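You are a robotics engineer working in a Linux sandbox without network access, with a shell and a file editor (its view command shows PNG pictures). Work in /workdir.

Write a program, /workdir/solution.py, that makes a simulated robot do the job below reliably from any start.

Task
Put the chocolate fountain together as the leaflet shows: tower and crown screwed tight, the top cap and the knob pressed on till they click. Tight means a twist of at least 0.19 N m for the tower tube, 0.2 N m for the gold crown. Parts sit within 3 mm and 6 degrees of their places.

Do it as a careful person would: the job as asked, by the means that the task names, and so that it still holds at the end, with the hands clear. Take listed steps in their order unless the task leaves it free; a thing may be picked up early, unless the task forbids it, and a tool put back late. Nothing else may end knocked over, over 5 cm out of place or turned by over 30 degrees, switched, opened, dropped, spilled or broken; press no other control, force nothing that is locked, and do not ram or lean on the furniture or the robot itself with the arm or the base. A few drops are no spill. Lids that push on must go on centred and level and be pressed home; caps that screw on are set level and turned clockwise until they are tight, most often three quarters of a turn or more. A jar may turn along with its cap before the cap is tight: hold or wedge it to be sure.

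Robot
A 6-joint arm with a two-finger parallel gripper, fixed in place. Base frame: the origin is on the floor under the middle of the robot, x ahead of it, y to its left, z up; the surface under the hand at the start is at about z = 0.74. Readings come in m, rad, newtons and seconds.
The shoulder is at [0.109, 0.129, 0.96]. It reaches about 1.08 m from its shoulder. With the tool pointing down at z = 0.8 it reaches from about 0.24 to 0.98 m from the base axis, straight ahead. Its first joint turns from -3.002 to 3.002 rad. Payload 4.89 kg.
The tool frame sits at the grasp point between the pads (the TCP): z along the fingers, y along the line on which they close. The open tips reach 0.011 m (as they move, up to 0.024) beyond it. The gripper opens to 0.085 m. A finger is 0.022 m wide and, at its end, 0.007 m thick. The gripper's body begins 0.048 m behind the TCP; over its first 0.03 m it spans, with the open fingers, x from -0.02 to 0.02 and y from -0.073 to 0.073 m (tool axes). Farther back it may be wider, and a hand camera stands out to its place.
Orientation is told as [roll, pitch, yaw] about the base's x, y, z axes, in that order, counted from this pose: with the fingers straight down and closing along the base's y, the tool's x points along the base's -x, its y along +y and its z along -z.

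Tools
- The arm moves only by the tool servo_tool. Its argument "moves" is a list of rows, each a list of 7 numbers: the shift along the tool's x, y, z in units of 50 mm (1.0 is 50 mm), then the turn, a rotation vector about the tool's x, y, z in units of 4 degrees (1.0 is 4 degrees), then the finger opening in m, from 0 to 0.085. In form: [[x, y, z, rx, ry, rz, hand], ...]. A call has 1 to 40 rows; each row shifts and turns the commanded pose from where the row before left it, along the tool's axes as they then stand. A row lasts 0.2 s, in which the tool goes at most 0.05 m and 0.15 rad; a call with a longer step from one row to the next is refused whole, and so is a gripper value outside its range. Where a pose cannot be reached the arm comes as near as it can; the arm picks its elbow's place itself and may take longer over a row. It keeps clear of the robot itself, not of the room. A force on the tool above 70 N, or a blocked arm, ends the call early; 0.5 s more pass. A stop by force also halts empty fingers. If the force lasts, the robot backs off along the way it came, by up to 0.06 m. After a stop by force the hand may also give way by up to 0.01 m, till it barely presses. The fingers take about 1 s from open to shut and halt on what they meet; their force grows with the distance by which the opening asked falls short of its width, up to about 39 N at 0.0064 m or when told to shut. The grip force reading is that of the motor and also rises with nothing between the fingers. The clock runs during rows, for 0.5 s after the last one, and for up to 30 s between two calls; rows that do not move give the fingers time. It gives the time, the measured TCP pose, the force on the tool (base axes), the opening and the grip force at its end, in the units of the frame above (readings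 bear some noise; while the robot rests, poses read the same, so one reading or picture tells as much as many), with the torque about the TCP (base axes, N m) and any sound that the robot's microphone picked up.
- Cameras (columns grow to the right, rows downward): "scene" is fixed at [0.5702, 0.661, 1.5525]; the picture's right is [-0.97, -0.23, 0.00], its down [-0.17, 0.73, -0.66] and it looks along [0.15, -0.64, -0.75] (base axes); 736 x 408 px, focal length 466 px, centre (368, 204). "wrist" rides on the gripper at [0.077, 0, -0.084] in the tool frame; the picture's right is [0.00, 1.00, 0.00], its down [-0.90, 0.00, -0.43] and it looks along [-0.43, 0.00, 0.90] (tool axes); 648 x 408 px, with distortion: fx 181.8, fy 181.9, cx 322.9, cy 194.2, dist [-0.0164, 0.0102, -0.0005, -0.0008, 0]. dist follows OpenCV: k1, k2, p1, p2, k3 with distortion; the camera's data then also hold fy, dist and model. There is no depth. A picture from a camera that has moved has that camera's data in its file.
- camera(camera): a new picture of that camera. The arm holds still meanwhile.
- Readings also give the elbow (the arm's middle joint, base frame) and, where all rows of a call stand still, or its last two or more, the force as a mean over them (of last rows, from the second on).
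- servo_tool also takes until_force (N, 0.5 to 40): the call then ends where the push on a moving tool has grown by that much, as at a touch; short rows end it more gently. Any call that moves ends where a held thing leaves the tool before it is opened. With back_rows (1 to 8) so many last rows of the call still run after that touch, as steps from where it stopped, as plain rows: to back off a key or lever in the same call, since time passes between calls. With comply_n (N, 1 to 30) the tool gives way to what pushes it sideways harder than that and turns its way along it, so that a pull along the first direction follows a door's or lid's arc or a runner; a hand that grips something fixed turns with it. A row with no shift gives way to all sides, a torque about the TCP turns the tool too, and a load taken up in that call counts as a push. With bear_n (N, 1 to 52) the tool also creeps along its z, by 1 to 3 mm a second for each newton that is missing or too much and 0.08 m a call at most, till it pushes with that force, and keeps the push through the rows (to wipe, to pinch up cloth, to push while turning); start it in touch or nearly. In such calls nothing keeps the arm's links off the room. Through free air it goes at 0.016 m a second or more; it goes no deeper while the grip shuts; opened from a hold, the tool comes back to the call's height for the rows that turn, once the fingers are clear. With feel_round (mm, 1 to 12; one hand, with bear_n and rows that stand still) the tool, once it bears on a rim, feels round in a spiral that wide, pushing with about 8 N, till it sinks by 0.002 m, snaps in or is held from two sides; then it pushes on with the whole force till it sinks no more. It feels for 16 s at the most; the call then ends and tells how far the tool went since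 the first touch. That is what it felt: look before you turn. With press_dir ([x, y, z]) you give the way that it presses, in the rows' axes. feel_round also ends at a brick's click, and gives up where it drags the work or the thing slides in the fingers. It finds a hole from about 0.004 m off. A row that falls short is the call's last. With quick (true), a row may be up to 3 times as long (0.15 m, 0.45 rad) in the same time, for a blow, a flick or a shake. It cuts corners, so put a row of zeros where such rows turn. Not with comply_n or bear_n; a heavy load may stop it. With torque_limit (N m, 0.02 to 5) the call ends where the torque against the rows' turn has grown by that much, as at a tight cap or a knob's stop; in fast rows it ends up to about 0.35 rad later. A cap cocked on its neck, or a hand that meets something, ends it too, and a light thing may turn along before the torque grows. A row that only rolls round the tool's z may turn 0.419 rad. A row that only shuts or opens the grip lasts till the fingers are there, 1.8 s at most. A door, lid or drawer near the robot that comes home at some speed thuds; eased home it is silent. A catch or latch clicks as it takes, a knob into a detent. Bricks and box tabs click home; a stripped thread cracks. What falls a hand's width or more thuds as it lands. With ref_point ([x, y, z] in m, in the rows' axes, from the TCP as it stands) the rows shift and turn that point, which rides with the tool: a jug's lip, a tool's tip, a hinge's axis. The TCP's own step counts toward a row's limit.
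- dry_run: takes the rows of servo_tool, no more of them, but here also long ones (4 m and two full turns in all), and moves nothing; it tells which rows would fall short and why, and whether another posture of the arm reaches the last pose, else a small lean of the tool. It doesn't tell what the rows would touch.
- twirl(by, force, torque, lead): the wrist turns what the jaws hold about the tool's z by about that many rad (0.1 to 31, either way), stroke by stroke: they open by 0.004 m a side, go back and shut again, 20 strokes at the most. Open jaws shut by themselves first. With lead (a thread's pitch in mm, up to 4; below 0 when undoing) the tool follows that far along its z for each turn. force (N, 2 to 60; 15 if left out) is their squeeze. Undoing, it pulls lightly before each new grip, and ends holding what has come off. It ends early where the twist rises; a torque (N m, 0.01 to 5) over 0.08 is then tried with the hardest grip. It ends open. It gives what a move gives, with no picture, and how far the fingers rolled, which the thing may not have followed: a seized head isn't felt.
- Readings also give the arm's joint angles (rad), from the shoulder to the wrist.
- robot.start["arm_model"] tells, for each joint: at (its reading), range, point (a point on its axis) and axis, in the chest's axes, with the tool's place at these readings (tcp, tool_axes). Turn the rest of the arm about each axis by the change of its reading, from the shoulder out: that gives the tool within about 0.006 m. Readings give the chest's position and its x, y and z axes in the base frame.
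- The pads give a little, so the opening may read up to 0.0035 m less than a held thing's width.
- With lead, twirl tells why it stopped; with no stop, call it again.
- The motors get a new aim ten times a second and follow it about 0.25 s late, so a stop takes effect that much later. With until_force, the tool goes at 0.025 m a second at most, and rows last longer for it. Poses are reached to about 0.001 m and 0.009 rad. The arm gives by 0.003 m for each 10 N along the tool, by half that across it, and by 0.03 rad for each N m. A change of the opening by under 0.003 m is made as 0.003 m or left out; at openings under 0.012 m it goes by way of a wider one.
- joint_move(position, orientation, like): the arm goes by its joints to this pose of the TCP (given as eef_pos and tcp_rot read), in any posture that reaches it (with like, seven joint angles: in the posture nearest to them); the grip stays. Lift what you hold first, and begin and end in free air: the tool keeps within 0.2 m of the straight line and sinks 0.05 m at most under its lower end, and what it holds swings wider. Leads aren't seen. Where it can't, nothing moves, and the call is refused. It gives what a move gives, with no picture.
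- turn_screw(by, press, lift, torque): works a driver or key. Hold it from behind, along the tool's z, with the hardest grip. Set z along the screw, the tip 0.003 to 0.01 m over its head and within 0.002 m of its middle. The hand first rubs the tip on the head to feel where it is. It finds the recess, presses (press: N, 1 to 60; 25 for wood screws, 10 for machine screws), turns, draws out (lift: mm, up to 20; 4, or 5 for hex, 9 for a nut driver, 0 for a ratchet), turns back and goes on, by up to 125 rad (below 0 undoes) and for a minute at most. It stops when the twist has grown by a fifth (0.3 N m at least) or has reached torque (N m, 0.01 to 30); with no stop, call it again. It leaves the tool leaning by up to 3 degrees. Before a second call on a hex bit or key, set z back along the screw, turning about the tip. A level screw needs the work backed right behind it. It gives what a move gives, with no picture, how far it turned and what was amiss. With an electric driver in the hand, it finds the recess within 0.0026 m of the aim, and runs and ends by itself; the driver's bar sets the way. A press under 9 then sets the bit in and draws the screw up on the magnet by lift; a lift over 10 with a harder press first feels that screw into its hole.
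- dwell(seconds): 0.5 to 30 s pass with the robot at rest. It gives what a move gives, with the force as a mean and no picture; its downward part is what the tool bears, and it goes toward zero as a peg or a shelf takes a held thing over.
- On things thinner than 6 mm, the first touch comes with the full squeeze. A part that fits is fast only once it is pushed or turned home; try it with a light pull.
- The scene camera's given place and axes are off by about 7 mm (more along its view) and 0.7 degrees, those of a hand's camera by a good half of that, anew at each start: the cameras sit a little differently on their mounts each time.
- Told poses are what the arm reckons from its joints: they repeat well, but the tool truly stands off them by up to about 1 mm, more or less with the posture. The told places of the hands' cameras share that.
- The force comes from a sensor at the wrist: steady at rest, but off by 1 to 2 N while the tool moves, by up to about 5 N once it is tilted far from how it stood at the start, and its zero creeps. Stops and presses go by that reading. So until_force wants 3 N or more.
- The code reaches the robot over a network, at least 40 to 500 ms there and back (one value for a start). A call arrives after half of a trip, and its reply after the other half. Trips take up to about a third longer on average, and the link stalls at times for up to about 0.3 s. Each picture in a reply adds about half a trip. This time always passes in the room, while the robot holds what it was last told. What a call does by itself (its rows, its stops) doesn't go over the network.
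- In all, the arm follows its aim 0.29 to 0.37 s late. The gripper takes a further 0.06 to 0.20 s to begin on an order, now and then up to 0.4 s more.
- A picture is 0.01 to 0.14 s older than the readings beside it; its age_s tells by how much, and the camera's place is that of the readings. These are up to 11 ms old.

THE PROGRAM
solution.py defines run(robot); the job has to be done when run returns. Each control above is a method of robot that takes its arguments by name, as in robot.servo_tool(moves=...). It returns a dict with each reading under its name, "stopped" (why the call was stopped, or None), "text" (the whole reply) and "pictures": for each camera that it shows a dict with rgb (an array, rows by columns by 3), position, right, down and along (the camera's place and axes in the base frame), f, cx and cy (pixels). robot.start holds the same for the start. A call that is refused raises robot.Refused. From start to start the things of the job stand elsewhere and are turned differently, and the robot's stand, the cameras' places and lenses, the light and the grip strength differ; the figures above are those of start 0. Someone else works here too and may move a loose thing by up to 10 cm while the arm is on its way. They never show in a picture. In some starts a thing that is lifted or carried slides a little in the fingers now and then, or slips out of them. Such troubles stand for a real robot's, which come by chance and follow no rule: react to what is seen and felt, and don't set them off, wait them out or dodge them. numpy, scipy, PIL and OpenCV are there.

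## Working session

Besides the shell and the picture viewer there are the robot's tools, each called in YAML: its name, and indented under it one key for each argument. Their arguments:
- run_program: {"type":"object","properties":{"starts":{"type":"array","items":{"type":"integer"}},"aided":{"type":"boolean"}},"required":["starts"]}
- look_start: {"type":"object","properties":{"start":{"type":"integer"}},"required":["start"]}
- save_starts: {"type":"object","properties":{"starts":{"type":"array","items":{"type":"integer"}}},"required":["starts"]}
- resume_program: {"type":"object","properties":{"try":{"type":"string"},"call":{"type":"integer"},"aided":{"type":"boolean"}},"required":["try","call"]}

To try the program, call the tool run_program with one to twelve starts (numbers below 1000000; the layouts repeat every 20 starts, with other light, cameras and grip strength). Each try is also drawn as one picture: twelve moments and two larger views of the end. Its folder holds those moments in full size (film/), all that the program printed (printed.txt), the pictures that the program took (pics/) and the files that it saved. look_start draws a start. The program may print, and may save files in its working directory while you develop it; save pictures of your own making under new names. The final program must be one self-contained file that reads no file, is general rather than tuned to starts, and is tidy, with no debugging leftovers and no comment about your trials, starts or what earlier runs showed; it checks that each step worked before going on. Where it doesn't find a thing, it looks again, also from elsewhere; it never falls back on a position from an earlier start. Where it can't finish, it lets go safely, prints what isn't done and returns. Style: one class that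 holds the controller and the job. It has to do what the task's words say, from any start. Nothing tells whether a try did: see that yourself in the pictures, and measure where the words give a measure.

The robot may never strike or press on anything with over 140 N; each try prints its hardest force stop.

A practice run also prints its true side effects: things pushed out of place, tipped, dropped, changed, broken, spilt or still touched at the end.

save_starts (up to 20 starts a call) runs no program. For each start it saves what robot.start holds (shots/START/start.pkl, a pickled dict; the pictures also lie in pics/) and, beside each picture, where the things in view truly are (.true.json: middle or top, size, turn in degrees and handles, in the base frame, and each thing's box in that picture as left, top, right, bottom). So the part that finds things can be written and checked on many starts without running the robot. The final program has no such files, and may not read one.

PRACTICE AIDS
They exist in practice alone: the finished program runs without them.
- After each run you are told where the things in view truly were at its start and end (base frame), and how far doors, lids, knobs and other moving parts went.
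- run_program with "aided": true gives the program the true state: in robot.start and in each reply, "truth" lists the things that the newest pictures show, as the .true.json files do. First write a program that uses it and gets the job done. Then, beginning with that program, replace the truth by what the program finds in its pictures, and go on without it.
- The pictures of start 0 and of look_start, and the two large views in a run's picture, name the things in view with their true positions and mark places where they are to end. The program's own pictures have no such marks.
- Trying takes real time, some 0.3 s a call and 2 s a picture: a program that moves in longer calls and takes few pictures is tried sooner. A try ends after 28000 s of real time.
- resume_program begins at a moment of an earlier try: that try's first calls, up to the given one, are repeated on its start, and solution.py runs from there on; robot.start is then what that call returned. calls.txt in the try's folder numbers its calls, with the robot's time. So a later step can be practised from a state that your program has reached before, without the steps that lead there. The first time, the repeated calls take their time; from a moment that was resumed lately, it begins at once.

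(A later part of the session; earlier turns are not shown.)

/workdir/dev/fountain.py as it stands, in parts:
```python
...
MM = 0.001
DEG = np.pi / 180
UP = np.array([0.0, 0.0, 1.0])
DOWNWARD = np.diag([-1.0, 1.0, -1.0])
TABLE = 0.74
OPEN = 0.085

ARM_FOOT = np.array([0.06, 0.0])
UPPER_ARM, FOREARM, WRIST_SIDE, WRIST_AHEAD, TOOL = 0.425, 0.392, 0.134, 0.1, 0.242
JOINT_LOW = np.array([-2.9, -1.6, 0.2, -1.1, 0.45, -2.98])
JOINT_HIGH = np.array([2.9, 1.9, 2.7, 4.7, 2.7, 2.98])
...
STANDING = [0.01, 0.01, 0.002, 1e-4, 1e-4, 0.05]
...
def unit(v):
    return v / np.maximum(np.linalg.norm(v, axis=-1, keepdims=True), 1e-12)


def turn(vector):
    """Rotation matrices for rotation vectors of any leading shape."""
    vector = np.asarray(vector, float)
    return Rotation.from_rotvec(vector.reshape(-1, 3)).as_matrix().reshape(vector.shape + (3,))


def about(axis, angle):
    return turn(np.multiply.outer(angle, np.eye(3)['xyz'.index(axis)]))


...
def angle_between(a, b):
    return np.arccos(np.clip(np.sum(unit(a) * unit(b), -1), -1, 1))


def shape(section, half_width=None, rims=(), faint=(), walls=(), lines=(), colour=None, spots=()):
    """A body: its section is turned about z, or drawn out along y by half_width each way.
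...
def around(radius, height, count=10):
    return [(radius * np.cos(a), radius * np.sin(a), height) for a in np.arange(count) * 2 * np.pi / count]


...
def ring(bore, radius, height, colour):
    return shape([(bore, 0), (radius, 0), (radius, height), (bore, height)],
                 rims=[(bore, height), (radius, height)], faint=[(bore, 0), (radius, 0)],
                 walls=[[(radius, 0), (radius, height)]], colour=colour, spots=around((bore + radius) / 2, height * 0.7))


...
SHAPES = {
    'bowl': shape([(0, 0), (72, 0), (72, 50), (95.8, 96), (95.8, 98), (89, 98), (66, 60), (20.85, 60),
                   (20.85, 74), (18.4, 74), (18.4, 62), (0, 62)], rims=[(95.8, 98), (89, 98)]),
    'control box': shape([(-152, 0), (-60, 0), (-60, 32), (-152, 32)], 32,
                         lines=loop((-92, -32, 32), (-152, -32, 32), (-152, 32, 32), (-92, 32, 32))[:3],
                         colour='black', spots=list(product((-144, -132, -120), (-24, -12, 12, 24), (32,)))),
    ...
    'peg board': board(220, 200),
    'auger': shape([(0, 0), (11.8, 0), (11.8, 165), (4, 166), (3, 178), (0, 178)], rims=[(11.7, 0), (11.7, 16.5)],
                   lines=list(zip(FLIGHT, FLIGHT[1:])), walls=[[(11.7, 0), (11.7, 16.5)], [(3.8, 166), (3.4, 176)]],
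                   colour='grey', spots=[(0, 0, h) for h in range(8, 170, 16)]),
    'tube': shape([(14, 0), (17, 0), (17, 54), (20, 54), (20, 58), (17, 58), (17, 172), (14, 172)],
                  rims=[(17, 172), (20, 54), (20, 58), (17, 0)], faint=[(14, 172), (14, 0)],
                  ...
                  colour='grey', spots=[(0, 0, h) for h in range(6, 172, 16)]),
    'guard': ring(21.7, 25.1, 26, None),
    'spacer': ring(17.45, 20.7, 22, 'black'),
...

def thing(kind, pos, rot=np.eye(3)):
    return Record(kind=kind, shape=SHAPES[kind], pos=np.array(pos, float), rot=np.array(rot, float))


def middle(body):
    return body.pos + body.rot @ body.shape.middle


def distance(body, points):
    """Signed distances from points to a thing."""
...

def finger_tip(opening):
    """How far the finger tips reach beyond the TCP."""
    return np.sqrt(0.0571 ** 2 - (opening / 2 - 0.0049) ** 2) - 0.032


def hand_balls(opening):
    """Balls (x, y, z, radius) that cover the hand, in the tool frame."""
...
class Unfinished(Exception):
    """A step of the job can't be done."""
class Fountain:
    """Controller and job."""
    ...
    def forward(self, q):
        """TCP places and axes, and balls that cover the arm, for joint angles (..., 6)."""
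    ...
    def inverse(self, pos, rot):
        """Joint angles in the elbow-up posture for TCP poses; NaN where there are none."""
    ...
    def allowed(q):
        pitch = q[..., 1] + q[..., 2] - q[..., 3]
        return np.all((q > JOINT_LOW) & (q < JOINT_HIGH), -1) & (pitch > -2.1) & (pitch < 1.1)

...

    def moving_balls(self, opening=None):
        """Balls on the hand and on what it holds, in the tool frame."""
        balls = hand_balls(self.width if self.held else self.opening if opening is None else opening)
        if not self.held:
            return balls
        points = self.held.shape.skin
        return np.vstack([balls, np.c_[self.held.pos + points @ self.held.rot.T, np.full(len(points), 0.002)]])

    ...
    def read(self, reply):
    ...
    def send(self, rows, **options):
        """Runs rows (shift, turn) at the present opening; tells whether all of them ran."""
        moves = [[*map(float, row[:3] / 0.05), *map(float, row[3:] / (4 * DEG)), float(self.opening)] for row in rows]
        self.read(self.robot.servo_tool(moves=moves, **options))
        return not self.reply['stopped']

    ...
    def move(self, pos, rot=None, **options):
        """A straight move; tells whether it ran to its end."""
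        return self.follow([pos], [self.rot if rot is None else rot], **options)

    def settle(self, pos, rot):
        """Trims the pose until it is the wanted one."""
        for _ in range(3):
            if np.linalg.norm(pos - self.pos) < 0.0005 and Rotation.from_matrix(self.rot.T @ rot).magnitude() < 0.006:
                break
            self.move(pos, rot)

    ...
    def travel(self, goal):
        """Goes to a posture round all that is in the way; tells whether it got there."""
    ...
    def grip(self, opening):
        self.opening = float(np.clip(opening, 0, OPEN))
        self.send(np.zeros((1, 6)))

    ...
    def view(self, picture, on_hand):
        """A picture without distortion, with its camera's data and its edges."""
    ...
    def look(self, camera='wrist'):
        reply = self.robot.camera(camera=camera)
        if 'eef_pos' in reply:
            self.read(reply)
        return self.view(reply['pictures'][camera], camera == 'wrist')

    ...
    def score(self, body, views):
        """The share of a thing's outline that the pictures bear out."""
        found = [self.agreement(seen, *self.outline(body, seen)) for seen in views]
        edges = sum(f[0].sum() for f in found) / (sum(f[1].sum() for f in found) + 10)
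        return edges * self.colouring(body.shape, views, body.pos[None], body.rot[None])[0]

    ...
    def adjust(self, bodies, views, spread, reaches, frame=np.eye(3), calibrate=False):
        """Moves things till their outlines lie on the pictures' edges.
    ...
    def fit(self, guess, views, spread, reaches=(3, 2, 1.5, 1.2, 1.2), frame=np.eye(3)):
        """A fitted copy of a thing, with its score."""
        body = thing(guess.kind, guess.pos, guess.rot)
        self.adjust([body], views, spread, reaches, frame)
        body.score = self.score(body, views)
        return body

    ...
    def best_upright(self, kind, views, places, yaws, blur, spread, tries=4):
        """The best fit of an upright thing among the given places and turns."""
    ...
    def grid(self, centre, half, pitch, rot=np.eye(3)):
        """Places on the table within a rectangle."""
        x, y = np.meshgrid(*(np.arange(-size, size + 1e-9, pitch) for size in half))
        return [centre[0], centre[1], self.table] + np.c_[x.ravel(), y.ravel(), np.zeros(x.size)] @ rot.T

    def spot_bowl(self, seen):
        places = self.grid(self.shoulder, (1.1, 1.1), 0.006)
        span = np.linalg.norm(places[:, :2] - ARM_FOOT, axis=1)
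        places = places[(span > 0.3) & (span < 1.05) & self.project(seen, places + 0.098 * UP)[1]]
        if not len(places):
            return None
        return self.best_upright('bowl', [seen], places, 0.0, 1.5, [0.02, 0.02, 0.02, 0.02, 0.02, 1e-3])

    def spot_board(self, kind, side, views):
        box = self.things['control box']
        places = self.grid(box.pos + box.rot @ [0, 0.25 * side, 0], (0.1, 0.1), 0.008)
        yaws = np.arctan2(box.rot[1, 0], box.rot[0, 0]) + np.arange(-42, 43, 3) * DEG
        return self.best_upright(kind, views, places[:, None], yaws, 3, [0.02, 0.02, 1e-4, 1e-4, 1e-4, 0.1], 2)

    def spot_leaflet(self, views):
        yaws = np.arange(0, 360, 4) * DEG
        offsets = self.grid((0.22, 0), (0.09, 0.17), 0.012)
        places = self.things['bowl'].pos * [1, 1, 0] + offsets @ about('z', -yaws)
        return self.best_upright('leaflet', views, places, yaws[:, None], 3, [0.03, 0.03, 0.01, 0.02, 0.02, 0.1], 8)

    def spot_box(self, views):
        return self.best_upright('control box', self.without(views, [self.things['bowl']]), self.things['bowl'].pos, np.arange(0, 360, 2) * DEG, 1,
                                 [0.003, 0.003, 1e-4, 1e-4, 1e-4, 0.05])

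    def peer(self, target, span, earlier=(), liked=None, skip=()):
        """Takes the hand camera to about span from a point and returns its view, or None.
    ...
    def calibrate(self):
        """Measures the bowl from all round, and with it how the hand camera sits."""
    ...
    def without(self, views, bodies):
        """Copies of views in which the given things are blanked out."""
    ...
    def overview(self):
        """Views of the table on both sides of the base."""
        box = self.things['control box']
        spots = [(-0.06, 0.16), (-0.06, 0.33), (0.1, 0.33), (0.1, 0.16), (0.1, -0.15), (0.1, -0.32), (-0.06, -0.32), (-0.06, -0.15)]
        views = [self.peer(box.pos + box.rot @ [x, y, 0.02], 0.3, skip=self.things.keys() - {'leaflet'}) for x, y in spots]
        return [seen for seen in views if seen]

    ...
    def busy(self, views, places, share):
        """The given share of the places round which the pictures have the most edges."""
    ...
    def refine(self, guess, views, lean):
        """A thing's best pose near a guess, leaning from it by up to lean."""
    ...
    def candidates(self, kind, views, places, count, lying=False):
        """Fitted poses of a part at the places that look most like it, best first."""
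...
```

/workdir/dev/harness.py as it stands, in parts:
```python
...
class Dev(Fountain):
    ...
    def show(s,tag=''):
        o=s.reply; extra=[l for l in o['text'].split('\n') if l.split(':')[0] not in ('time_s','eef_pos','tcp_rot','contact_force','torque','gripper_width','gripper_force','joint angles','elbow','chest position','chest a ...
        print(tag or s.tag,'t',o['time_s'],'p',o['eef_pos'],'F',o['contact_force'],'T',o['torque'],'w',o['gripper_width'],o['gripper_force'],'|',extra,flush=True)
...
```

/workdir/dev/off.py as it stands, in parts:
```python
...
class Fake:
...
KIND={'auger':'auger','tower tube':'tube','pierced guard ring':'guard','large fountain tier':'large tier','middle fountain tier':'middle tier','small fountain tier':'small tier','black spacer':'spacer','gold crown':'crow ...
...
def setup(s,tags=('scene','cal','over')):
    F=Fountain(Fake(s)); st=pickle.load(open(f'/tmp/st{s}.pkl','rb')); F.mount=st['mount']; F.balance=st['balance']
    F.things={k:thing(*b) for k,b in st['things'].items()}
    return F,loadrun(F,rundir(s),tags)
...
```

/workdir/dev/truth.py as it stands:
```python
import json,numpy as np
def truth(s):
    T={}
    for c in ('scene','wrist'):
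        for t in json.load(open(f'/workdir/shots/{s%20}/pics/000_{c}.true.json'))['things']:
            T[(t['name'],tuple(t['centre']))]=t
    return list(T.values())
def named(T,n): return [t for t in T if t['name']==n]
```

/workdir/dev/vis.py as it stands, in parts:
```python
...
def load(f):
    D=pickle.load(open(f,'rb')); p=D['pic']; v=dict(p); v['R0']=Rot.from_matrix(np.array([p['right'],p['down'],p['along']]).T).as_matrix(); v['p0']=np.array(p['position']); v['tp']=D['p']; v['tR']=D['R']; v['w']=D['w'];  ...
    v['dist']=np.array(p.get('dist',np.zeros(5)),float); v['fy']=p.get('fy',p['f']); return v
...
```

View /tmp/v/a.png

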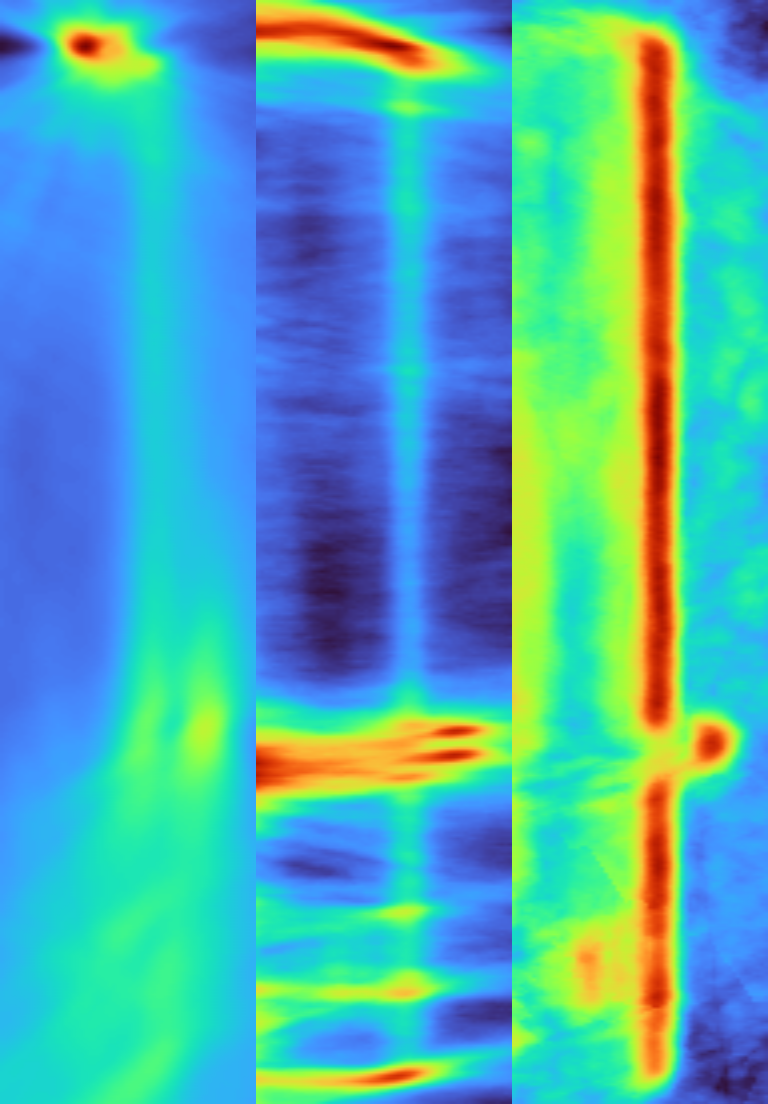

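```bash
cd /workdir && python3 - <<'E'
p='dev/fountain.py'; s=open(p).read()
a=s.index("    'tube': shape("); b=s.index("    'guard': ring(")
s=s[:a]+"""    'tube': shape([(13.25, 0), (17, 0), (17, 54), (20.3, 54), (20.3, 58), (17, 58), (17, 169), (15, 172), (13.25, 172)],
                  rims=[(16.8, 169.5), (20.3, 54), (20.3, 58), (16.8, 0.3)], faint=[(13.25, 172), (13.25, 0)],
                  walls=[[(16.9, 0), (16.9, 54)], [(16.9, 58), (16.9, 169)]],
                  colour='grey', spots=[(0, 0, h) for h in range(6, 172, 16)]),
"""+s[b:]
s=s.replace("""    'auger': shape(""","""    'peg': shape([(0, 0), (13, 0), (13, 16), (0, 16)]),
    'auger': shape(""")
s=s.replace('''def thing(kind, pos''','''def part(kind, radius, grips, seat, mouth, sure):
    """How a part is handled.

    It is pinched at that radius, with the pads' lowest edge at one of the heights in grips. Over the
    base's foot, it first meets its place at the height mouth and ends at seat. A fit that scores
    sure or more is believed.
    """
    return Record(kind=kind, width=2 * radius * MM, grips=np.array(grips) * MM, seat=seat * MM, mouth=mouth * MM, sure=sure)


PARTS = {
    'auger': part('auger', 12, [135], 62, 78, 0.22),
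    'tube': part('tube', 17, [65, 90, 115, 137], 68, 240, 0.22),
    'guard': part('guard', 25, [6], 62, 240, 0.35),
    'large tier': part('large tier', 21.7, [24], 106, 240, 0.22),
    'lower spacer': part('spacer', 20.7, [6], 140, 240, 0.3),
    'middle tier': part('middle tier', 21.7, [24], 148, 240, 0.22),
    'upper spacer': part('spacer', 20.7, [6], 182, 240, 0.3),
    'small tier': part('small tier', 21.7, [24], 190, 240, 0.22),
    'crown': part('crown', 25.9, [11], 224, 240, 0.18),
    'cap': part('cap', 7.6, [12], 243, 250, 0.2),
    'knob': part('knob', 13.8, [5], 33, 46, 0.25),
}


def thing(kind, pos''')
s=s.replace('''def finger_tip(''','''def upright(rot):
    """The nearest turn at which a thing's axis points up."""
    return turn(unit(np.cross(rot[:, 2], UP)) * angle_between(rot[:, 2], UP)) @ rot


def heading(rot):
    return np.arctan2(rot[1, 0], rot[0, 0])


def finger_tip(''')
s=s.replace("OPEN = 0.085\n","OPEN = 0.085\nHALF_PAD = 0.011\nSTANDOFF = 0.05\nHOVER = 0.014\n")
s=s.replace('''    def moving_balls(''','''    def room(self, pos, rot, balls, skip=()):
        """The gaps at TCP poses; -1 where the arm can't take the pose."""
        q = self.inverse(pos, np.broadcast_to(rot, pos.shape + (3,)))
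        gaps, possible = np.full(q.shape[:-1], -1.0), self.allowed(q)
        if possible.any():
            gaps[possible] = self.gaps(q[possible], balls, skip)
        return gaps

    def moving_balls(''')
s+='''
    def search(self, name, views, centre, half):
        """The best fit of a part in a rectangle of the table that no other part has taken."""
        kind, box = PARTS[name].kind, self.things['control box']
        others = [body for other, body in self.things.items() if other != name and other in PARTS]
        views = self.without(views, [self.things[fixed] for fixed in ('bowl', 'control box', 'leaflet') if fixed in self.things])
        long = SHAPES[kind].height > 0.1
        places = self.busy(views, self.grid(centre, half, 0.008 if long else 0.003, box.rot), 0.3 if long else 0.15)
        for body in others:
            if body.shape.height < 0.1:
                places = places[np.linalg.norm(places[:, :2] - middle(body)[:2], axis=1) > 0.8 * body.shape.section[:, 0].max()]
        found = self.candidates(kind, views, places, 4, lying=long)
        if long:
            board, peg = PEGS[name]
            board = self.things[board]
            found.append(self.refine(thing(kind, board.pos + board.rot @ peg, board.rot), views, DEG))
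        return max(found, key=lambda body: body.score)

    def survey(self):
        """Finds the base, what stands round it and the parts."""
        scene = self.view(self.robot.start['pictures']['scene'], False)
        bowl = self.things['bowl'] = self.spot_bowl(scene)
        leaflet = self.things['leaflet'] = self.spot_leaflet([scene])
        views = self.calibrate()
        bowl = self.things['bowl']
        self.table = bowl.pos[2]
        box = self.things['control box'] = self.spot_box(views)
        views += self.overview()
        self.things['leaflet'] = self.best_upright('leaflet', views, self.grid(leaflet.pos, (0.04, 0.04), 0.008)[:, None],
                                                   heading(leaflet.rot) + np.arange(-6, 7, 2) * DEG, 2,
                                                   [0.03, 0.03, 0.002, 0.005, 0.005, 0.1], 2)
        clear = self.without(views, [bowl, self.things['leaflet']])
        boards = [self.spot_board(kind, side, clear) for kind, side in (('tier board', 1), ('peg board', -1))]
        self.adjust([bowl, *boards], views, STANDING, (2, 1.5, 1.2, 1.2, 1.2), calibrate=True)
        self.table = bowl.pos[2]
        box.pos = bowl.pos.copy()
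        for board in boards:
            board.pos[2] = self.table
            self.things[board.kind] = board
        for name, (board, peg) in PEGS.items():
            self.things[name + ' peg'] = thing('peg', self.things[board].pos + self.things[board].rot @ peg)
        self.take_stock(views)
        self.floor = self.table

    def take_stock(self, views):
        box = self.things['control box']
        for name in ('knob', 'cap', 'crown', 'large tier', 'middle tier', 'small tier', 'lower spacer', 'upper spacer', 'guard', 'auger', 'tube'):
            self.things[name] = self.search(name, views, box.pos + box.rot @ [0.01, 0, 0], (0.26, 0.5))

    def locate(self, name):
        """Measures a loose part from two sides, following it if it was moved. Returns the views."""
        spec = PARTS[name]
        for _ in range(4):
            body, views = self.things[name], []
            for _ in range(2):
                seen = self.peer(middle(body), 0.16 + body.shape.reach / 2, views, skip=[name, name + ' peg'])
                views += [seen] if seen else []
            found = self.refine(body, views, (3 if body.shape.height > 0.1 else 12) * DEG)
            if views and min(self.score(found, [seen]) for seen in views) > spec.sure * 0.8 and found.score > spec.sure:
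                self.things[name] = found
                return views
            self.things[name] = self.search(name, views[-1:], middle(body), (0.13, 0.13))
        raise Unfinished(f'the {name} was not found')

    # ------------------------------------------------------------------ picking up

    def seat(self, name):
        """Where a part's foot is to end."""
        box = self.things['control box']
        return self.things['bowl'].pos + box.rot @ [-0.128 if name == 'knob' else 0, 0, PARTS[name].seat]

    def holds(self, name):
        """The tool's poses in a part's frame at which the pads pinch it, and what each costs."""
        spec = PARTS[name]
        for lean, low in product(np.arange(-105, 106, 15) * DEG, spec.grips):
            rot = DOWNWARD @ about('y', lean)
            pinch = (low + HALF_PAD * (abs(np.sin(lean)) + abs(np.cos(lean)))) * UP
            pos = pinch - rot[:, 2] * (finger_tip(spec.width) - HALF_PAD)
            cost = {'auger': 8, 'tube': 0.3}.get(name, 1.5) * lean ** 2
            balls = hand_balls(spec.width + 0.002)
            if (distance(thing(spec.kind, np.zeros(3)), pos + balls[:, :3] @ rot.T) - balls[:, 3]).min() > -0.001:
                yield Record(pos=pos, rot=rot, lean=lean, cost=cost)

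    @staticmethod
    def strain(q, gaps, wanted):
        """A cost for postures that are near the arm's limits or near other things."""
        return (np.square(np.maximum(0.7 - q[..., 2], 0) / 0.4) + np.square(np.maximum(np.abs(q[..., 5]) - 2.6, 0) / 0.3)
                + np.square(np.maximum(np.abs(q[..., 4] - np.pi / 2) - 0.7, 0) / 0.3) + 3 * np.square(np.maximum(1 - gaps / wanted, 0)))

    def pick_costs(self, name, hold):
        """For each side from which a part can be held that way: the posture, the opening and the cost."""
        body, spec, skip = self.things[name], PARTS[name], [name, name + ' peg']
        pos, rot = body.pos + body.rot @ SIDES @ hold.pos, body.rot @ SIDES @ hold.rot
        q, shut = self.inverse(pos, rot), hand_balls(spec.width)
        least = self.room(pos + np.array([0, 0.025, 0.05])[:, None, None] * UP, rot, shut, skip).min(0)
        way_in = pos - np.array([0, 0.3, 0.6, 1])[:, None, None] * STANDOFF * rot[..., 2]
        openings, costs = spec.width + np.array([0.026, 0.016, 0.009]), []
        for opening, price in zip(openings, (0, 0.4, 1.2)):
            gaps = np.minimum(least + 0.003, self.room(way_in, rot, hand_balls(opening), skip).min(0)) if least.max() > 0.001 else least
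            costs.append(np.where((gaps > 0.002) & (least > 0.001), hold.cost + price + self.strain(q, gaps, 0.01), np.inf))
        return q, openings[np.argmin(costs, 0)], np.min(costs, 0)

    def place_costs(self, name, hold):
        """For each side from which a part held that way can be put on: the posture above, the fall and the cost."""
        spec, frame = PARTS[name], self.things['control box'].rot
        rises = np.linspace(spec.mouth + HOVER - spec.seat, 0, 14)
        pos, rot = self.seat(name) + frame @ SIDES @ hold.pos, frame @ SIDES @ hold.rot
        path = pos + rises[:, None, None] * UP
        gaps = np.minimum.accumulate(self.room(path, rot, hand_balls(spec.width + 0.008), [name]), 0)
        needed = 0.0015 if spec.width < 0.045 and name != 'tube' else 0.004
        lowest = np.maximum((gaps > needed).sum(0) - 1, 0)
        falls, each = rises[lowest], np.arange(len(SIDES))
        q = self.inverse(path[0], rot)
        way_out = self.room(path[lowest, each] - STANDOFF * rot[..., 2], rot, hand_balls(spec.width + 0.008), [name])
        cost = self.strain(q, np.minimum(gaps[0], way_out), 0.012) + np.square(falls / 0.055)
        longest = max(spec.mouth - spec.seat - 0.03, 0) if name in RINGS else 0
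        return q, falls, np.where((gaps[0] > needed) & (way_out > needed) & (falls <= longest), cost, np.inf)

    def plans(self, name):
        """Ways to pick a part up and put it on, cheapest first."""
        found = []
        for hold in self.holds(name):
            picks, openings, pick_cost = self.pick_costs(name, hold)
            if np.isinf(pick_cost).all():
                continue
            places, falls, place_cost = self.place_costs(name, hold)
            total = pick_cost[:, None] + place_cost + 0.1 * np.nan_to_num(np.abs(picks[:, None] - places).sum(2)
                                                                          + np.abs(picks - self.joints).sum(1)[:, None])
            if name == 'auger':
                total[(np.arange(24)[:, None] - np.arange(24)) % 6 > 0] = np.inf
            for side, end in enumerate(total.argmin(1)):
                if np.isfinite(total[side, end]):
                    found.append(Record(hold=hold, side=side, opening=openings[side], above=places[end], fall=falls[end],
                                        cost=total[side, end]))
        return sorted(found, key=lambda plan: plan.cost)

    def pick_up(self, name, views):
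        """Takes a part that has just been measured. Returns the plan, or None if it isn't in the hand."""
        spec = PARTS[name]

        def pose():
            body = self.things[name]
            return body.pos + body.rot @ SIDES[plan.side] @ plan.hold.pos, body.rot @ SIDES[plan.side] @ plan.hold.rot

        for plan in self.plans(name)[:12]:
            pos, rot = pose()
            self.opening = plan.opening
            if self.travel(self.inverse(pos - STANDOFF * rot[:, 2], rot)):
                break
        else:
            raise Unfinished(f'the {name} is out of reach')
        self.plan = plan
        seen = self.look()
        body = self.fit(self.things[name], views + [seen], [0.003, 0.003, 0.003, 0.05, 0.05, 0.05], (2, 1.5, 1.2, 1.2))
        if self.score(body, [seen]) < spec.sure * 0.6:
            return None
        self.things[name] = body
        pos, rot = pose()
        self.move(pos - 0.025 * rot[:, 2], rot)
        if not self.move(pos, rot, until_force=5):
            self.move(self.pos - STANDOFF * rot[:, 2])
            return None
        self.settle(pos, rot)
        self.grip(0)
        if abs(self.width - spec.width + 0.0015) > 0.005:
            self.let_go()
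            return None
        del self.things[name]
        hold = plan.hold
        self.held = thing(spec.kind, -hold.pos @ hold.rot, (SIDES[plan.side] @ hold.rot).T)
        self.move(self.pos + 0.05 * UP, step=0.02)
        return plan

    def let_go(self, back=STANDOFF):
        self.held = None
        self.grip(self.width + 0.011)
        self.move(self.pos - back * self.rot[:, 2], step=0.02)

    # ------------------------------------------------------------------ putting on

    def in_hand(self):
        """The held part in the base frame."""
        return thing(self.held.kind, self.pos + self.rot @ self.held.pos, self.rot @ self.held.rot)

    def measure_held(self):
        """Looks how the part sits between the fingers; returns the fit's score."""
        seen = self.look()
        body = self.fit(self.in_hand(), [seen], [0.001, 0.0003, 0.0007, 0.004, 0.02, 0.004], (2.5, 2, 1.5, 1.2), self.rot)
        self.held = thing(body.kind, (body.pos - self.pos) @ self.rot, self.rot.T @ body.rot)
        return body.score

    def weigh(self):
        """The force and torque at rest."""
        self.send(np.zeros((2, 6)))
        return self.force, self.torque

    def lower(self, name, fall):
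        """Feels the held part down onto its place; tells whether it went all the way."""
        spec, seat = PARTS[name], self.seat(name)
        body = self.in_hand()
        level = upright(body.rot)
        if name == 'auger':
            off = heading(self.things['control box'].rot.T @ level)
            level = about('z', -((off + np.pi / 4) % (np.pi / 2) - np.pi / 4)) @ level
        rot = level @ self.held.rot.T
        goal = seat + fall * UP - rot @ self.held.pos
        self.settle(np.append(goal[:2], self.pos[2]), rot)
        free = self.weigh()[0]
        centre, pokes = goal[:2].copy(), iter(POKES)
        for _ in range(30):
            if self.move(goal - (0 if fall else 0.004) * UP, rot, step=0.02, until_force=5):
                return True
            push = self.weigh()[0] - free
            short = self.pos[2] - goal[2]
            self.note(f'{name} short {short / MM:.1f} push {push.round(1)} off {((self.pos[:2] - centre) / MM).round(1)}')
            if short < 0.003:
                return True
            sideways = np.linalg.norm(push[:2])
            if sideways > 1.2:
                goal[:2] = self.pos[:2] + push[:2] / sideways * min(0.0006 + sideways * 0.00015, 0.002)
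            else:
                goal[:2] = centre + next(pokes, 0)
            self.move(self.pos + 0.002 * UP, rot)
            self.move(np.append(goal[:2], self.pos[2]), rot)
        return False

    def press(self):
        """Pushes down till something clicks."""
        for force in (15, 25, 35):
            self.move(self.pos - 0.012 * UP, step=0.002, until_force=force)
            self.show('press')
            if 'click' in self.reply['text']:
                return True
            self.move(self.pos + 0.003 * UP)
        return False

    def screw(self, name):
        """Turns a part clockwise from above till it is tight."""
        spec, body = PARTS[name], self.things[name]
        pos = body.pos + (spec.grips[-1] + finger_tip(spec.width)) * UP
        q = self.inverse(pos + STANDOFF * UP, DOWNWARD)
        q[5] = -2.9
        self.opening = spec.width + 0.016
        if not self.travel(q):
            raise Unfinished(f'the {name} is out of reach')
        rot = self.forward(q).rot
        self.move(pos, rot, until_force=5)
        for stroke in range(5):
            self.settle(pos, rot)
            self.weigh()
            zero = self.torque[2]
            self.grip(0)
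            self.show('gripped')
            while self.joints[5] < 2.7:
                count = min(int((2.9 - self.joints[5]) / 0.14), 10)
                ran = self.send(np.tile([0, 0, 0.003 * 0.14 / (2 * np.pi), 0, 0, 0.14], (count, 1)), torque_limit=0.1)
                self.show('turn')
                while zero - self.torque[2] < -0.09 and self.joints[5] < 2.95:
                    if self.torque[2] - zero > 0.3:
                        body.pos[2] += self.pos[2] - pos[2]
                        self.let_go()
                        return True
                    self.send(np.array([[0, 0, 0, 0, 0, 0.035]]))
                    self.show('fine')
            self.grip(spec.width + 0.012)
            body.pos[2] += self.pos[2] - pos[2]
            pos[2] = self.pos[2]
            self.send(np.tile([0, 0, 0, 0, 0, (-2.9 - self.joints[5]) / 16], (16, 1)))
        self.let_go()
        return False

    def mount_part(self, name):
        for _ in range(4):
            plan = self.pick_up(name, self.locate(name))
            if plan:
                break
        else:
            raise Unfinished(f'the {name} could not be picked up')
        if not self.travel(plan.above):
            raise Unfinished(f'no way for the {name}')
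        self.measure_held()
        done = self.lower(name, plan.fall)
        if name in ('cap', 'knob'):
            self.press()
        body = self.in_hand()
        self.let_go()
        self.things[name] = thing(body.kind, np.append(self.seat(name)[:2], body.pos[2] - plan.fall), upright(body.rot))
        if name in ('tube', 'crown'):
            self.screw(name)
        self.opening = OPEN
        self.peer(middle(self.things[name]), 0.18, skip=PARTS)
'''
s=s.replace('''def upright(rot)''','''def upright(rot)''',1)
s=s.replace('''def thing(kind, pos''','''RINGS = list(PARTS)[2:8]
PEGS = {'auger': ('tier board', [0.06, -0.075, 0.008]), 'tube': ('peg board', [0.06, 0.063, 0.008])}
SIDES = about('z', np.arange(24) * 15 * DEG)
POKES = np.array(around(1.6, 0, 6) + around(3.2, 0, 12) + around(4.8, 0, 16))[:, :2] * MM


def thing(kind, pos''',1)
s=s.replace("}\n\n\nRINGS","}\nRINGS")
open(p,'w').write(s)
E
cat > /tmp/t13.py <<'E'
import sys; sys.path.insert(0,'/workdir/dev')
from off import *
for s in map(int,sys.argv[1:]):
    F,V=setup(s,('cal','over')); t=time.time(); F.table=F.things['bowl'].pos[2]; F.things['control box'].pos=F.things['bowl'].pos.copy()
    for b in ('tier board','peg board'): F.things[b].pos[2]=F.table
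    for name,(board,peg) in PEGS.items(): F.things[name+' peg']=thing('peg',F.things[board].pos+F.things[board].rot@peg)
    F.take_stock(V); out=''
    for n,sp in PARTS.items():
        b=F.things[n]; T=[t for t in truth(s) if KIND.get(t['name'])==sp.kind]; e=[np.linalg.norm(middle(b)-t['centre']) for t in T]; i=np.argmin(e)
        out+=' %s %.2f %.0f %+.0f%s'%(n[:3],b.score,e[i]*1e3,np.degrees(angle_between(b.rot[:,2],UP))-T[i]['tilt'],'!!!' if e[i]>0.008 else '')
    print(s,out,round(time.time()-t),flush=True)
    pickle.dump(dict(mount=F.mount,balance=F.balance,things={k:(b.kind,b.pos,b.rot) for k,b in F.things.items()}),open(f'/workdir/dev/st{s}.pkl','wb'))
E
(python3 /tmp/t13.py 0 1 2 3 4 5 6 7 8 9 > /tmp/o1.txt 2>&1 &  python3 /tmp/t13.py 10 11 12 13 14 15 16 17 18 19 > /tmp/o2.txt 2>&1; wait); cat /tmp/o1.txt /tmp/o2.txt
```

```text
0  aug 0.49 1 +0 tub 0.40 2 -5 gua 0.74 1 +1 lar 0.52 1 -1 low 0.82 1 +1 mid 0.59 1 +0 upp 0.72 1 -1 sma 0.56 1 +1 cro 0.34 0 +0 cap 0.59 1 +1 kno 0.78 2 +2 23
1  aug 0.59 1 +0 tub 0.33 1 +0 gua 0.72 1 +1 lar 0.46 2 -1 low 0.77 1 -0 mid 0.65 1 +0 upp 0.74 1 +1 sma 0.36 1 -0 cro 0.54 1 +0 cap 0.65 1 +0 kno 0.79 1 +2 17
2  aug 0.54 1 +0 tub 0.30 4 -5 gua 0.74 0 +0 lar 0.52 2 -3 low 0.82 0 -1 mid 0.75 1 +0 upp 0.76 1 +1 sma 0.56 1 +1 cro 0.27 1 +0 cap 0.59 1 +1 kno 0.72 1 +2 17
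3  aug 0.57 1 +0 tub 0.29 0 +0 gua 0.75 1 +1 lar 0.57 1 +1 low 0.74 1 -1 mid 0.67 1 +0 upp 0.67 1 -0 sma 0.52 1 +1 cro 0.54 1 +1 cap 0.66 1 +1 kno 0.53 1 +1 19
4  aug 0.56 1 +0 tub 0.38 1 -1 gua 0.73 1 +1 lar 0.46 1 -3 low 0.79 0 +1 mid 0.55 0 +1 upp 0.77 1 -3 sma 0.43 2 +1 cro 0.69 0 +0 cap 0.60 0 +0 kno 0.83 0 +4 19
5  aug 0.64 0 +0 tub 0.30 1 +0 gua 0.81 1 +0 lar 0.60 1 +1 low 0.82 1 +0 mid 0.64 1 +0 upp 0.80 2 -1 sma 0.47 1 +2 cro 0.58 1 +0 cap 0.66 1 -1 kno 0.87 2 +1 16
6  aug 0.55 1 +0 tub 0.50 1 +0 gua 0.76 1 +1 lar 0.59 1 +1 low 0.84 1 -1 mid 0.71 1 +0 upp 0.81 0 -0 sma 0.57 2 +1 cro 0.48 1 +0 cap 0.64 1 +1 kno 0.84 1 +3 17
7  aug 0.57 0 +0 tub 0.20 66 -0!!! gua 0.75 0 +1 lar 0.60 1 +1 low 0.83 1 +0 mid 0.80 1 +0 upp 0.81 0 -0 sma 0.45 1 -1 cro 0.36 1 +0 cap 0.60 1 +1 kno 0.84 0 +2 17
8  aug 0.60 1 +0 tub 0.52 0 -1 gua 0.81 1 +0 lar 0.60 1 +1 low 0.83 0 +1 mid 0.66 1 -1 upp 0.76 0 +0 sma 0.47 1 +1 cro 0.26 1 +0 cap 0.63 1 +0 kno 0.84 1 +1 16
9  aug 0.56 1 +0 tub 0.47 1 -0 gua 0.77 1 +0 lar 0.47 640 -3!!! low 0.81 1 +0 mid 0.26 641 +11!!! upp 0.76 2 +0 sma 0.33 3 -1 cro 0.75 1 +0 cap 0.67 1 +1 kno 0.69 0 -16 18
10  aug 0.53 0 +0 tub 0.36 1 +0 gua 0.79 1 +0 lar 0.50 1 -1 low 0.70 0 +0 mid 0.59 0 +1 upp 0.63 1 +0 sma 0.67 1 +0 cro 0.31 0 +0 cap 0.59 0 +1 kno 0.72 1 -5 21
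11  aug 0.58 1 +0 tub 0.55 0 -0 gua 0.83 1 +1 lar 0.50 1 -0 low 0.85 1 -0 mid 0.80 1 +0 upp 0.78 1 +0 sma 0.48 1 -0 cro 0.45 1 +1 cap 0.61 1 +0 kno 0.80 1 +1 17
12  aug 0.61 1 +0 tub 0.30 1 +0 gua 0.82 1 +0 lar 0.42 1 -1 low 0.81 0 -0 mid 0.60 1 +0 upp 0.81 1 +1 sma 0.55 1 +1 cro 0.48 1 -1 cap 0.63 1 +1 kno 0.57 1 +1 17
13  aug 0.54 2 +0 tub 0.26 2 +0 gua 0.79 1 +0 lar 0.51 2 -0 low 0.85 2 +1 mid 0.61 2 -1 upp 0.81 2 -1 sma 0.37 1 -0 cro 0.44 2 +0 cap 0.62 1 +1 kno 0.83 2 +2 17
14  aug 0.57 1 +0 tub 0.50 1 -0 gua 0.80 0 +1 lar 0.55 1 +1 low 0.82 1 -0 mid 0.61 2 -1 upp 0.81 1 +0 sma 0.42 1 +2 cro 0.76 1 +1 cap 0.64 1 +0 kno 0.87 1 +1 17
15  aug 0.59 1 +0 tub 0.50 1 -0 gua 0.79 2 +1 lar 0.60 2 +1 low 0.81 1 +1 mid 0.61 2 -1 upp 0.80 3 +1 sma 0.35 2 -0 cro 0.68 2 +0 cap 0.62 2 -0 kno 0.74 1 +1 18
16  aug 0.57 1 +0 tub 0.52 0 -0 gua 0.77 1 +1 lar 0.61 1 +1 low 0.85 1 -1 mid 0.63 2 -1 upp 0.84 1 -1 sma 0.40 1 -1 cro 0.53 1 +1 cap 0.61 1 +1 kno 0.84 0 +1 16
17  aug 0.51 1 +0 tub 0.47 1 -0 gua 0.67 1 +0 lar 0.59 1 +1 low 0.81 1 +1 mid 0.61 2 -1 upp 0.77 1 +1 sma 0.38 2 -2 cro 0.60 2 +0 cap 0.64 2 +0 kno 0.72 1 +1 17
18  aug 0.58 1 +0 tub 0.42 2 -1 gua 0.81 0 +0 lar 0.64 1 +1 low 0.83 0 +0 mid 0.62 1 +0 upp 0.82 1 +1 sma 0.58 1 +1 cro 0.40 1 +0 cap 0.64 1 +0 kno 0.84 1 +2 17
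19  aug 0.54 1 +0 tub 0.40 3 -2 gua 0.77 1 +0 lar 0.56 1 +1 low 0.82 1 -1 mid 0.73 1 +0 upp 0.68 1 +1 sma 0.33 1 -1 cro 0.35 1 +1 cap 0.63 0 +0 kno 0.84 1 +2 17
```

```bash
cd /workdir && cat >> dev/off.py <<'E'
def cached(s,F=None):
    F=F or Fountain(Fake(s)); st=pickle.load(open(f'/workdir/dev/st{s}.pkl','rb')); F.mount=st['mount']; F.balance=st['balance']
    F.things={k:thing(*b) for k,b in st['things'].items()}; F.table=F.floor=F.things['bowl'].pos[2]
    return F
E
cat > /tmp/t14.py <<'E'
import sys; sys.path.insert(0,'/workdir/dev')
from off import *
for s in map(int,sys.argv[1:]):
    F=cached(s); t=time.time(); out=''
    for n,sp in PARTS.items():
        P=F.plans(n)
        if P: p=P[0]; out+=' %s %d/%.0f/%.0f c%.1f'%(n[:3],round(p.hold.lean/DEG),(p.opening-sp.width)*1e3,p.fall*1e3,p.cost)
        else: out+=' %s NONE'%n[:3]
        F.things[n]=thing(sp.kind,F.seat(n)-(0.006*UP if n=='tube' else 0))
    print(s,out,round(time.time()-t),flush=True)
E
(python3 /tmp/t14.py 0 1 2 3 4 5 6 7 8 9 > /tmp/o1.txt 2>&1 &  python3 /tmp/t14.py 10 11 12 13 14 15 16 17 18 19 > /tmp/o2.txt 2>&1; wait); cat /tmp/o1.txt /tmp/o2.txt
```

```text
0  aug 0/26/0 c0.3 tub -75/26/0 c1.8 gua -45/26/0 c1.5 lar -30/26/0 c0.8 low 30/26/0 c0.9 mid -15/26/0 c0.7 upp 15/26/0 c0.6 sma 0/26/0 c0.3 cro 0/26/0 c0.3 cap 0/26/0 c0.3 kno 0/26/0 c0.7 4
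1  aug 0/26/0 c0.3 tub 0/26/0 c0.3 gua -45/26/0 c1.7 lar -30/26/0 c0.9 low -30/26/0 c1.0 mid 15/26/0 c0.8 upp 0/26/0 c0.5 sma 0/26/0 c0.5 cro 0/26/0 c0.3 cap 0/26/0 c0.3 kno 0/26/0 c0.8 4
2  aug 0/26/0 c0.3 tub NONE gua -45/26/0 c1.5 lar -30/26/0 c0.8 low 30/26/0 c0.9 mid -15/26/0 c0.8 upp 0/26/0 c0.4 sma 0/26/0 c0.4 cro 0/26/0 c0.4 cap 0/26/0 c0.4 kno -15/26/0 c0.9 3
3  aug 0/26/0 c0.2 tub 0/26/0 c0.4 gua -45/26/0 c1.5 lar -30/26/0 c0.9 low -30/26/0 c0.9 mid 0/26/0 c0.7 upp -15/26/0 c0.7 sma 0/26/0 c0.4 cro 0/26/0 c0.4 cap 0/26/0 c0.4 kno 0/26/0 c1.0 4
4  aug 0/26/0 c0.3 tub -75/26/0 c3.1 gua -45/26/0 c1.7 lar -30/26/0 c0.8 low -30/26/0 c1.0 mid -30/26/0 c1.2 upp 15/26/0 c0.5 sma 0/26/0 c0.5 cro 0/26/0 c0.4 cap 0/26/0 c0.4 kno -15/26/0 c0.6 4
5  aug 0/26/0 c0.4 tub -15/26/0 c0.4 gua -45/26/0 c1.8 lar -30/26/0 c0.9 low 30/26/0 c1.0 mid -30/26/0 c1.0 upp 0/26/0 c0.6 sma 0/26/0 c0.4 cro 0/26/0 c0.3 cap 0/26/0 c0.5 kno 0/26/0 c0.6 4
6  aug 0/26/0 c0.3 tub -75/26/0 c1.5 gua -45/26/0 c1.5 lar -30/26/0 c0.8 low -30/26/0 c1.0 mid 0/26/0 c0.7 upp -15/26/0 c0.6 sma 0/26/0 c0.3 cro 0/26/0 c0.4 cap 0/26/0 c0.4 kno 0/26/0 c0.6 4
7  aug 0/26/0 c0.3 tub -75/26/0 c3.7 gua -45/26/0 c1.7 lar -30/26/0 c0.9 low 30/26/0 c1.0 mid 0/26/0 c0.7 upp 0/26/0 c0.6 sma 0/26/0 c0.6 cro 0/26/0 c0.4 cap 0/26/0 c0.4 kno 0/26/0 c0.7 4
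8  aug 0/26/0 c0.3 tub -90/26/0 c3.4 gua -45/26/0 c1.5 lar -30/26/0 c0.9 low 30/26/0 c0.9 mid 0/26/0 c0.8 upp 0/26/0 c0.4 sma 0/26/0 c0.3 cro 0/26/0 c0.4 cap 0/26/0 c0.4 kno 0/26/0 c0.6 4
9  aug 0/26/0 c0.3 tub -75/26/0 c1.6 gua -45/26/0 c1.6 lar -30/26/0 c0.8 low 30/26/0 c0.9 mid 0/26/0 c0.7 upp -15/26/0 c0.8 sma 0/26/0 c0.4 cro 0/26/0 c0.3 cap 0/26/0 c0.3 kno -15/26/0 c0.6 5
10  aug 0/26/0 c0.4 tub 0/26/0 c0.4 gua -45/26/0 c1.6 lar -30/26/0 c1.0 low 30/26/0 c1.0 mid 0/26/0 c0.7 upp 0/26/0 c0.4 sma 0/26/0 c0.4 cro 0/26/0 c0.4 cap 0/26/0 c0.4 kno -15/26/0 c0.8 4
11  aug 0/26/0 c0.3 tub NONE gua -15/26/103 c4.2 lar -30/26/0 c0.9 low 30/26/0 c1.0 mid -15/26/0 c0.8 upp 0/26/0 c0.5 sma NONE cro 0/26/0 c0.6 cap 0/26/0 c0.6 kno NONE 3
12  aug 0/26/0 c0.3 tub 0/26/0 c0.3 gua -45/26/0 c1.5 lar -30/26/0 c1.0 low 30/26/0 c0.9 mid 0/26/0 c0.7 upp 0/26/0 c0.5 sma 0/26/0 c0.4 cro -15/26/0 c0.7 cap 0/26/0 c0.4 kno -15/26/0 c0.9 4
13  aug 0/26/0 c0.2 tub 15/26/0 c0.3 gua -45/26/0 c1.7 lar -30/26/0 c0.8 low -30/26/0 c1.0 mid -30/26/0 c1.2 upp -15/26/0 c0.7 sma 0/26/0 c0.7 cro 0/26/0 c0.3 cap 0/26/0 c0.3 kno 0/26/0 c0.6 4
14  aug 0/26/0 c0.3 tub 60/26/0 c1.1 gua -45/26/0 c1.5 lar -30/26/0 c0.9 low 30/26/0 c0.9 mid -30/26/0 c1.0 upp 0/26/0 c0.6 sma 0/26/0 c0.4 cro 0/26/0 c0.4 cap 0/26/0 c0.4 kno 0/26/0 c0.7 4
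15  aug 0/26/0 c0.3 tub NONE gua -45/26/0 c1.9 lar -30/26/0 c0.9 low -30/26/0 c1.0 mid -30/26/0 c1.1 upp 15/26/0 c0.8 sma 0/26/0 c0.6 cro 0/26/0 c0.4 cap -15/26/0 c0.5 kno -15/26/0 c0.9 3
16  aug 0/26/0 c0.3 tub -75/26/0 c2.0 gua -45/26/0 c1.5 lar -30/26/0 c0.9 low 30/26/0 c0.9 mid -30/26/0 c1.1 upp 15/26/0 c0.8 sma 0/26/0 c0.5 cro 0/26/0 c0.4 cap 0/26/0 c0.4 kno 0/26/0 c0.8 3
17  aug 0/26/0 c0.2 tub -75/26/0 c3.2 gua -45/26/0 c1.7 lar -30/26/0 c0.8 low 30/26/0 c1.0 mid 0/26/0 c0.6 upp 0/26/0 c0.3 sma 0/26/0 c0.5 cro 0/26/0 c0.3 cap 0/26/0 c0.3 kno -15/26/0 c1.2 4
18  aug 0/26/0 c0.3 tub -75/26/0 c2.3 gua -45/26/0 c1.7 lar -30/26/0 c0.8 low -30/26/0 c0.9 mid 0/26/0 c0.7 upp 0/26/0 c0.4 sma 0/26/0 c0.4 cro 0/26/0 c0.3 cap 0/26/0 c0.3 kno -15/26/0 c0.5 4
19  aug 0/26/0 c0.4 tub NONE gua -45/26/0 c1.5 lar -30/26/0 c0.8 low 30/26/0 c0.9 mid -15/26/0 c0.9 upp 0/26/0 c0.4 sma 0/26/0 c0.5 cro 0/26/0 c0.4 cap 0/26/0 c0.5 kno 0/26/0 c0.7 4
```

```bash
cd /workdir && cat > dev/harness.py <<'E'
import sys,pickle,time; sys.path.insert(0,'/workdir/dev')
from fountain import *
KIND={'auger':'auger','tower tube':'tube','pierced guard ring':'guard','large fountain tier':'large tier','middle fountain tier':'middle tier','small fountain tier':'small tier','black spacer':'spacer','gold crown':'crown','white top cap':'cap','red knob':'knob'}
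SKIP=('time_s','eef_pos','tcp_rot','contact_force','torque','gripper_width','gripper_force','joint angles','elbow','chest position','chest axes',"joints allow a turn about the tool's z of")
class Dev(Fountain):
    n=0; verbose=False; truth=None; tag=''; calls=0
    def read(s,reply):
        super().read(reply); s.calls+=1
        if reply.get('truth'): s.truth=reply['truth']
        if s.verbose or reply.get('stopped') or 'heard' in reply.get('text','') or 'out of reach' in reply.get('text',''): s.show('>')
    def note(s,t): print('  ',t,flush=True)
    def show(s,tag=''):
        o=s.reply; extra=[l[:150] for l in o['text'].split('\n') if l.split(':')[0] not in SKIP]
        print('  ',tag or s.tag,'#%d'%(s.calls-1),'t',o['time_s'],'p',o['eef_pos'],'F',o['contact_force'],'T',o['torque'],'w',o['gripper_width'],'q6 %.2f'%s.joints[5],extra,flush=True)
    def err(s,b):
        T=[t for t in s.truth or [] if KIND.get(t['name'])==b.kind]
        if not T: return '?'
        t=min(T,key=lambda t:np.linalg.norm(middle(b)-t['centre']))
        return 'err %s tilt %.1f/%d z %.3f'%(((middle(b)-t['centre'])*1e3).round(1),angle_between(b.rot[:,2],UP)/DEG,t['tilt'],t['centre'][2])
    def view(s,picture,on_hand):
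        seen=super().view(picture,on_hand); seen.n=s.n
        pic=dict(picture); rgb=pic.pop('rgb')
        cv2.imwrite('v%03d.png'%s.n,rgb[:,:,::-1])
        pickle.dump(dict(pic=pic,on_hand=on_hand,pos=s.pos,rot=s.rot,width=s.width,truth=s.reply.get('truth'),tag=s.tag,mount=s.mount.copy(),balance=s.balance,time=s.reply['time_s'],
            things={k:(b.kind,b.pos,b.rot) for k,b in s.things.items()},held=s.held and (s.held.kind,s.held.pos,s.held.rot)),open('v%03d.pkl'%s.n,'wb'))
        s.n+=1
        return seen
    def load(s):
        import os; n=int(os.getcwd().split('start')[-1])
        st=pickle.load(open(f'/workdir/dev/st{n}.pkl','rb')); s.mount=st['mount']; s.balance=st['balance']
        s.things={k:thing(*b) for k,b in st['things'].items()}; s.table=s.floor=s.things['bowl'].pos[2]
    def locate(s,name):
        s.tag='locate '+name; V=super().locate(name); b=s.things[name]
        print(name,'v%d'%s.n,'located %.2f'%b.score,s.err(b),flush=True); return V
    def pick_up(s,name,views):
        s.tag='pick '+name; p=super().pick_up(name,views)
        print('   picked' if p else '   NOT picked','lean %.0f'%(s.plan.hold.lean/DEG),'w',s.width,'#',s.calls-1,flush=True); return p
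    def measure_held(s):
        s.tag='held'; b=s.in_hand(); r=super().measure_held()
        print('   held v%d %.2f'%(s.n-1,r),'before',s.err(b),'after',s.err(s.in_hand()),flush=True); s.tag='after'; return r
E
cat > solution.py <<'E'
import sys; sys.path.insert(0,'/workdir/dev')
from harness import *
def run(robot):
    F=Dev(robot); F.load()
    for name in PARTS:
        F.mount_part(name)
        print('   end',F.err(F.things[name]),'t',F.reply['time_s'],'#',F.calls-1)
E
```

```text
(no output)
```

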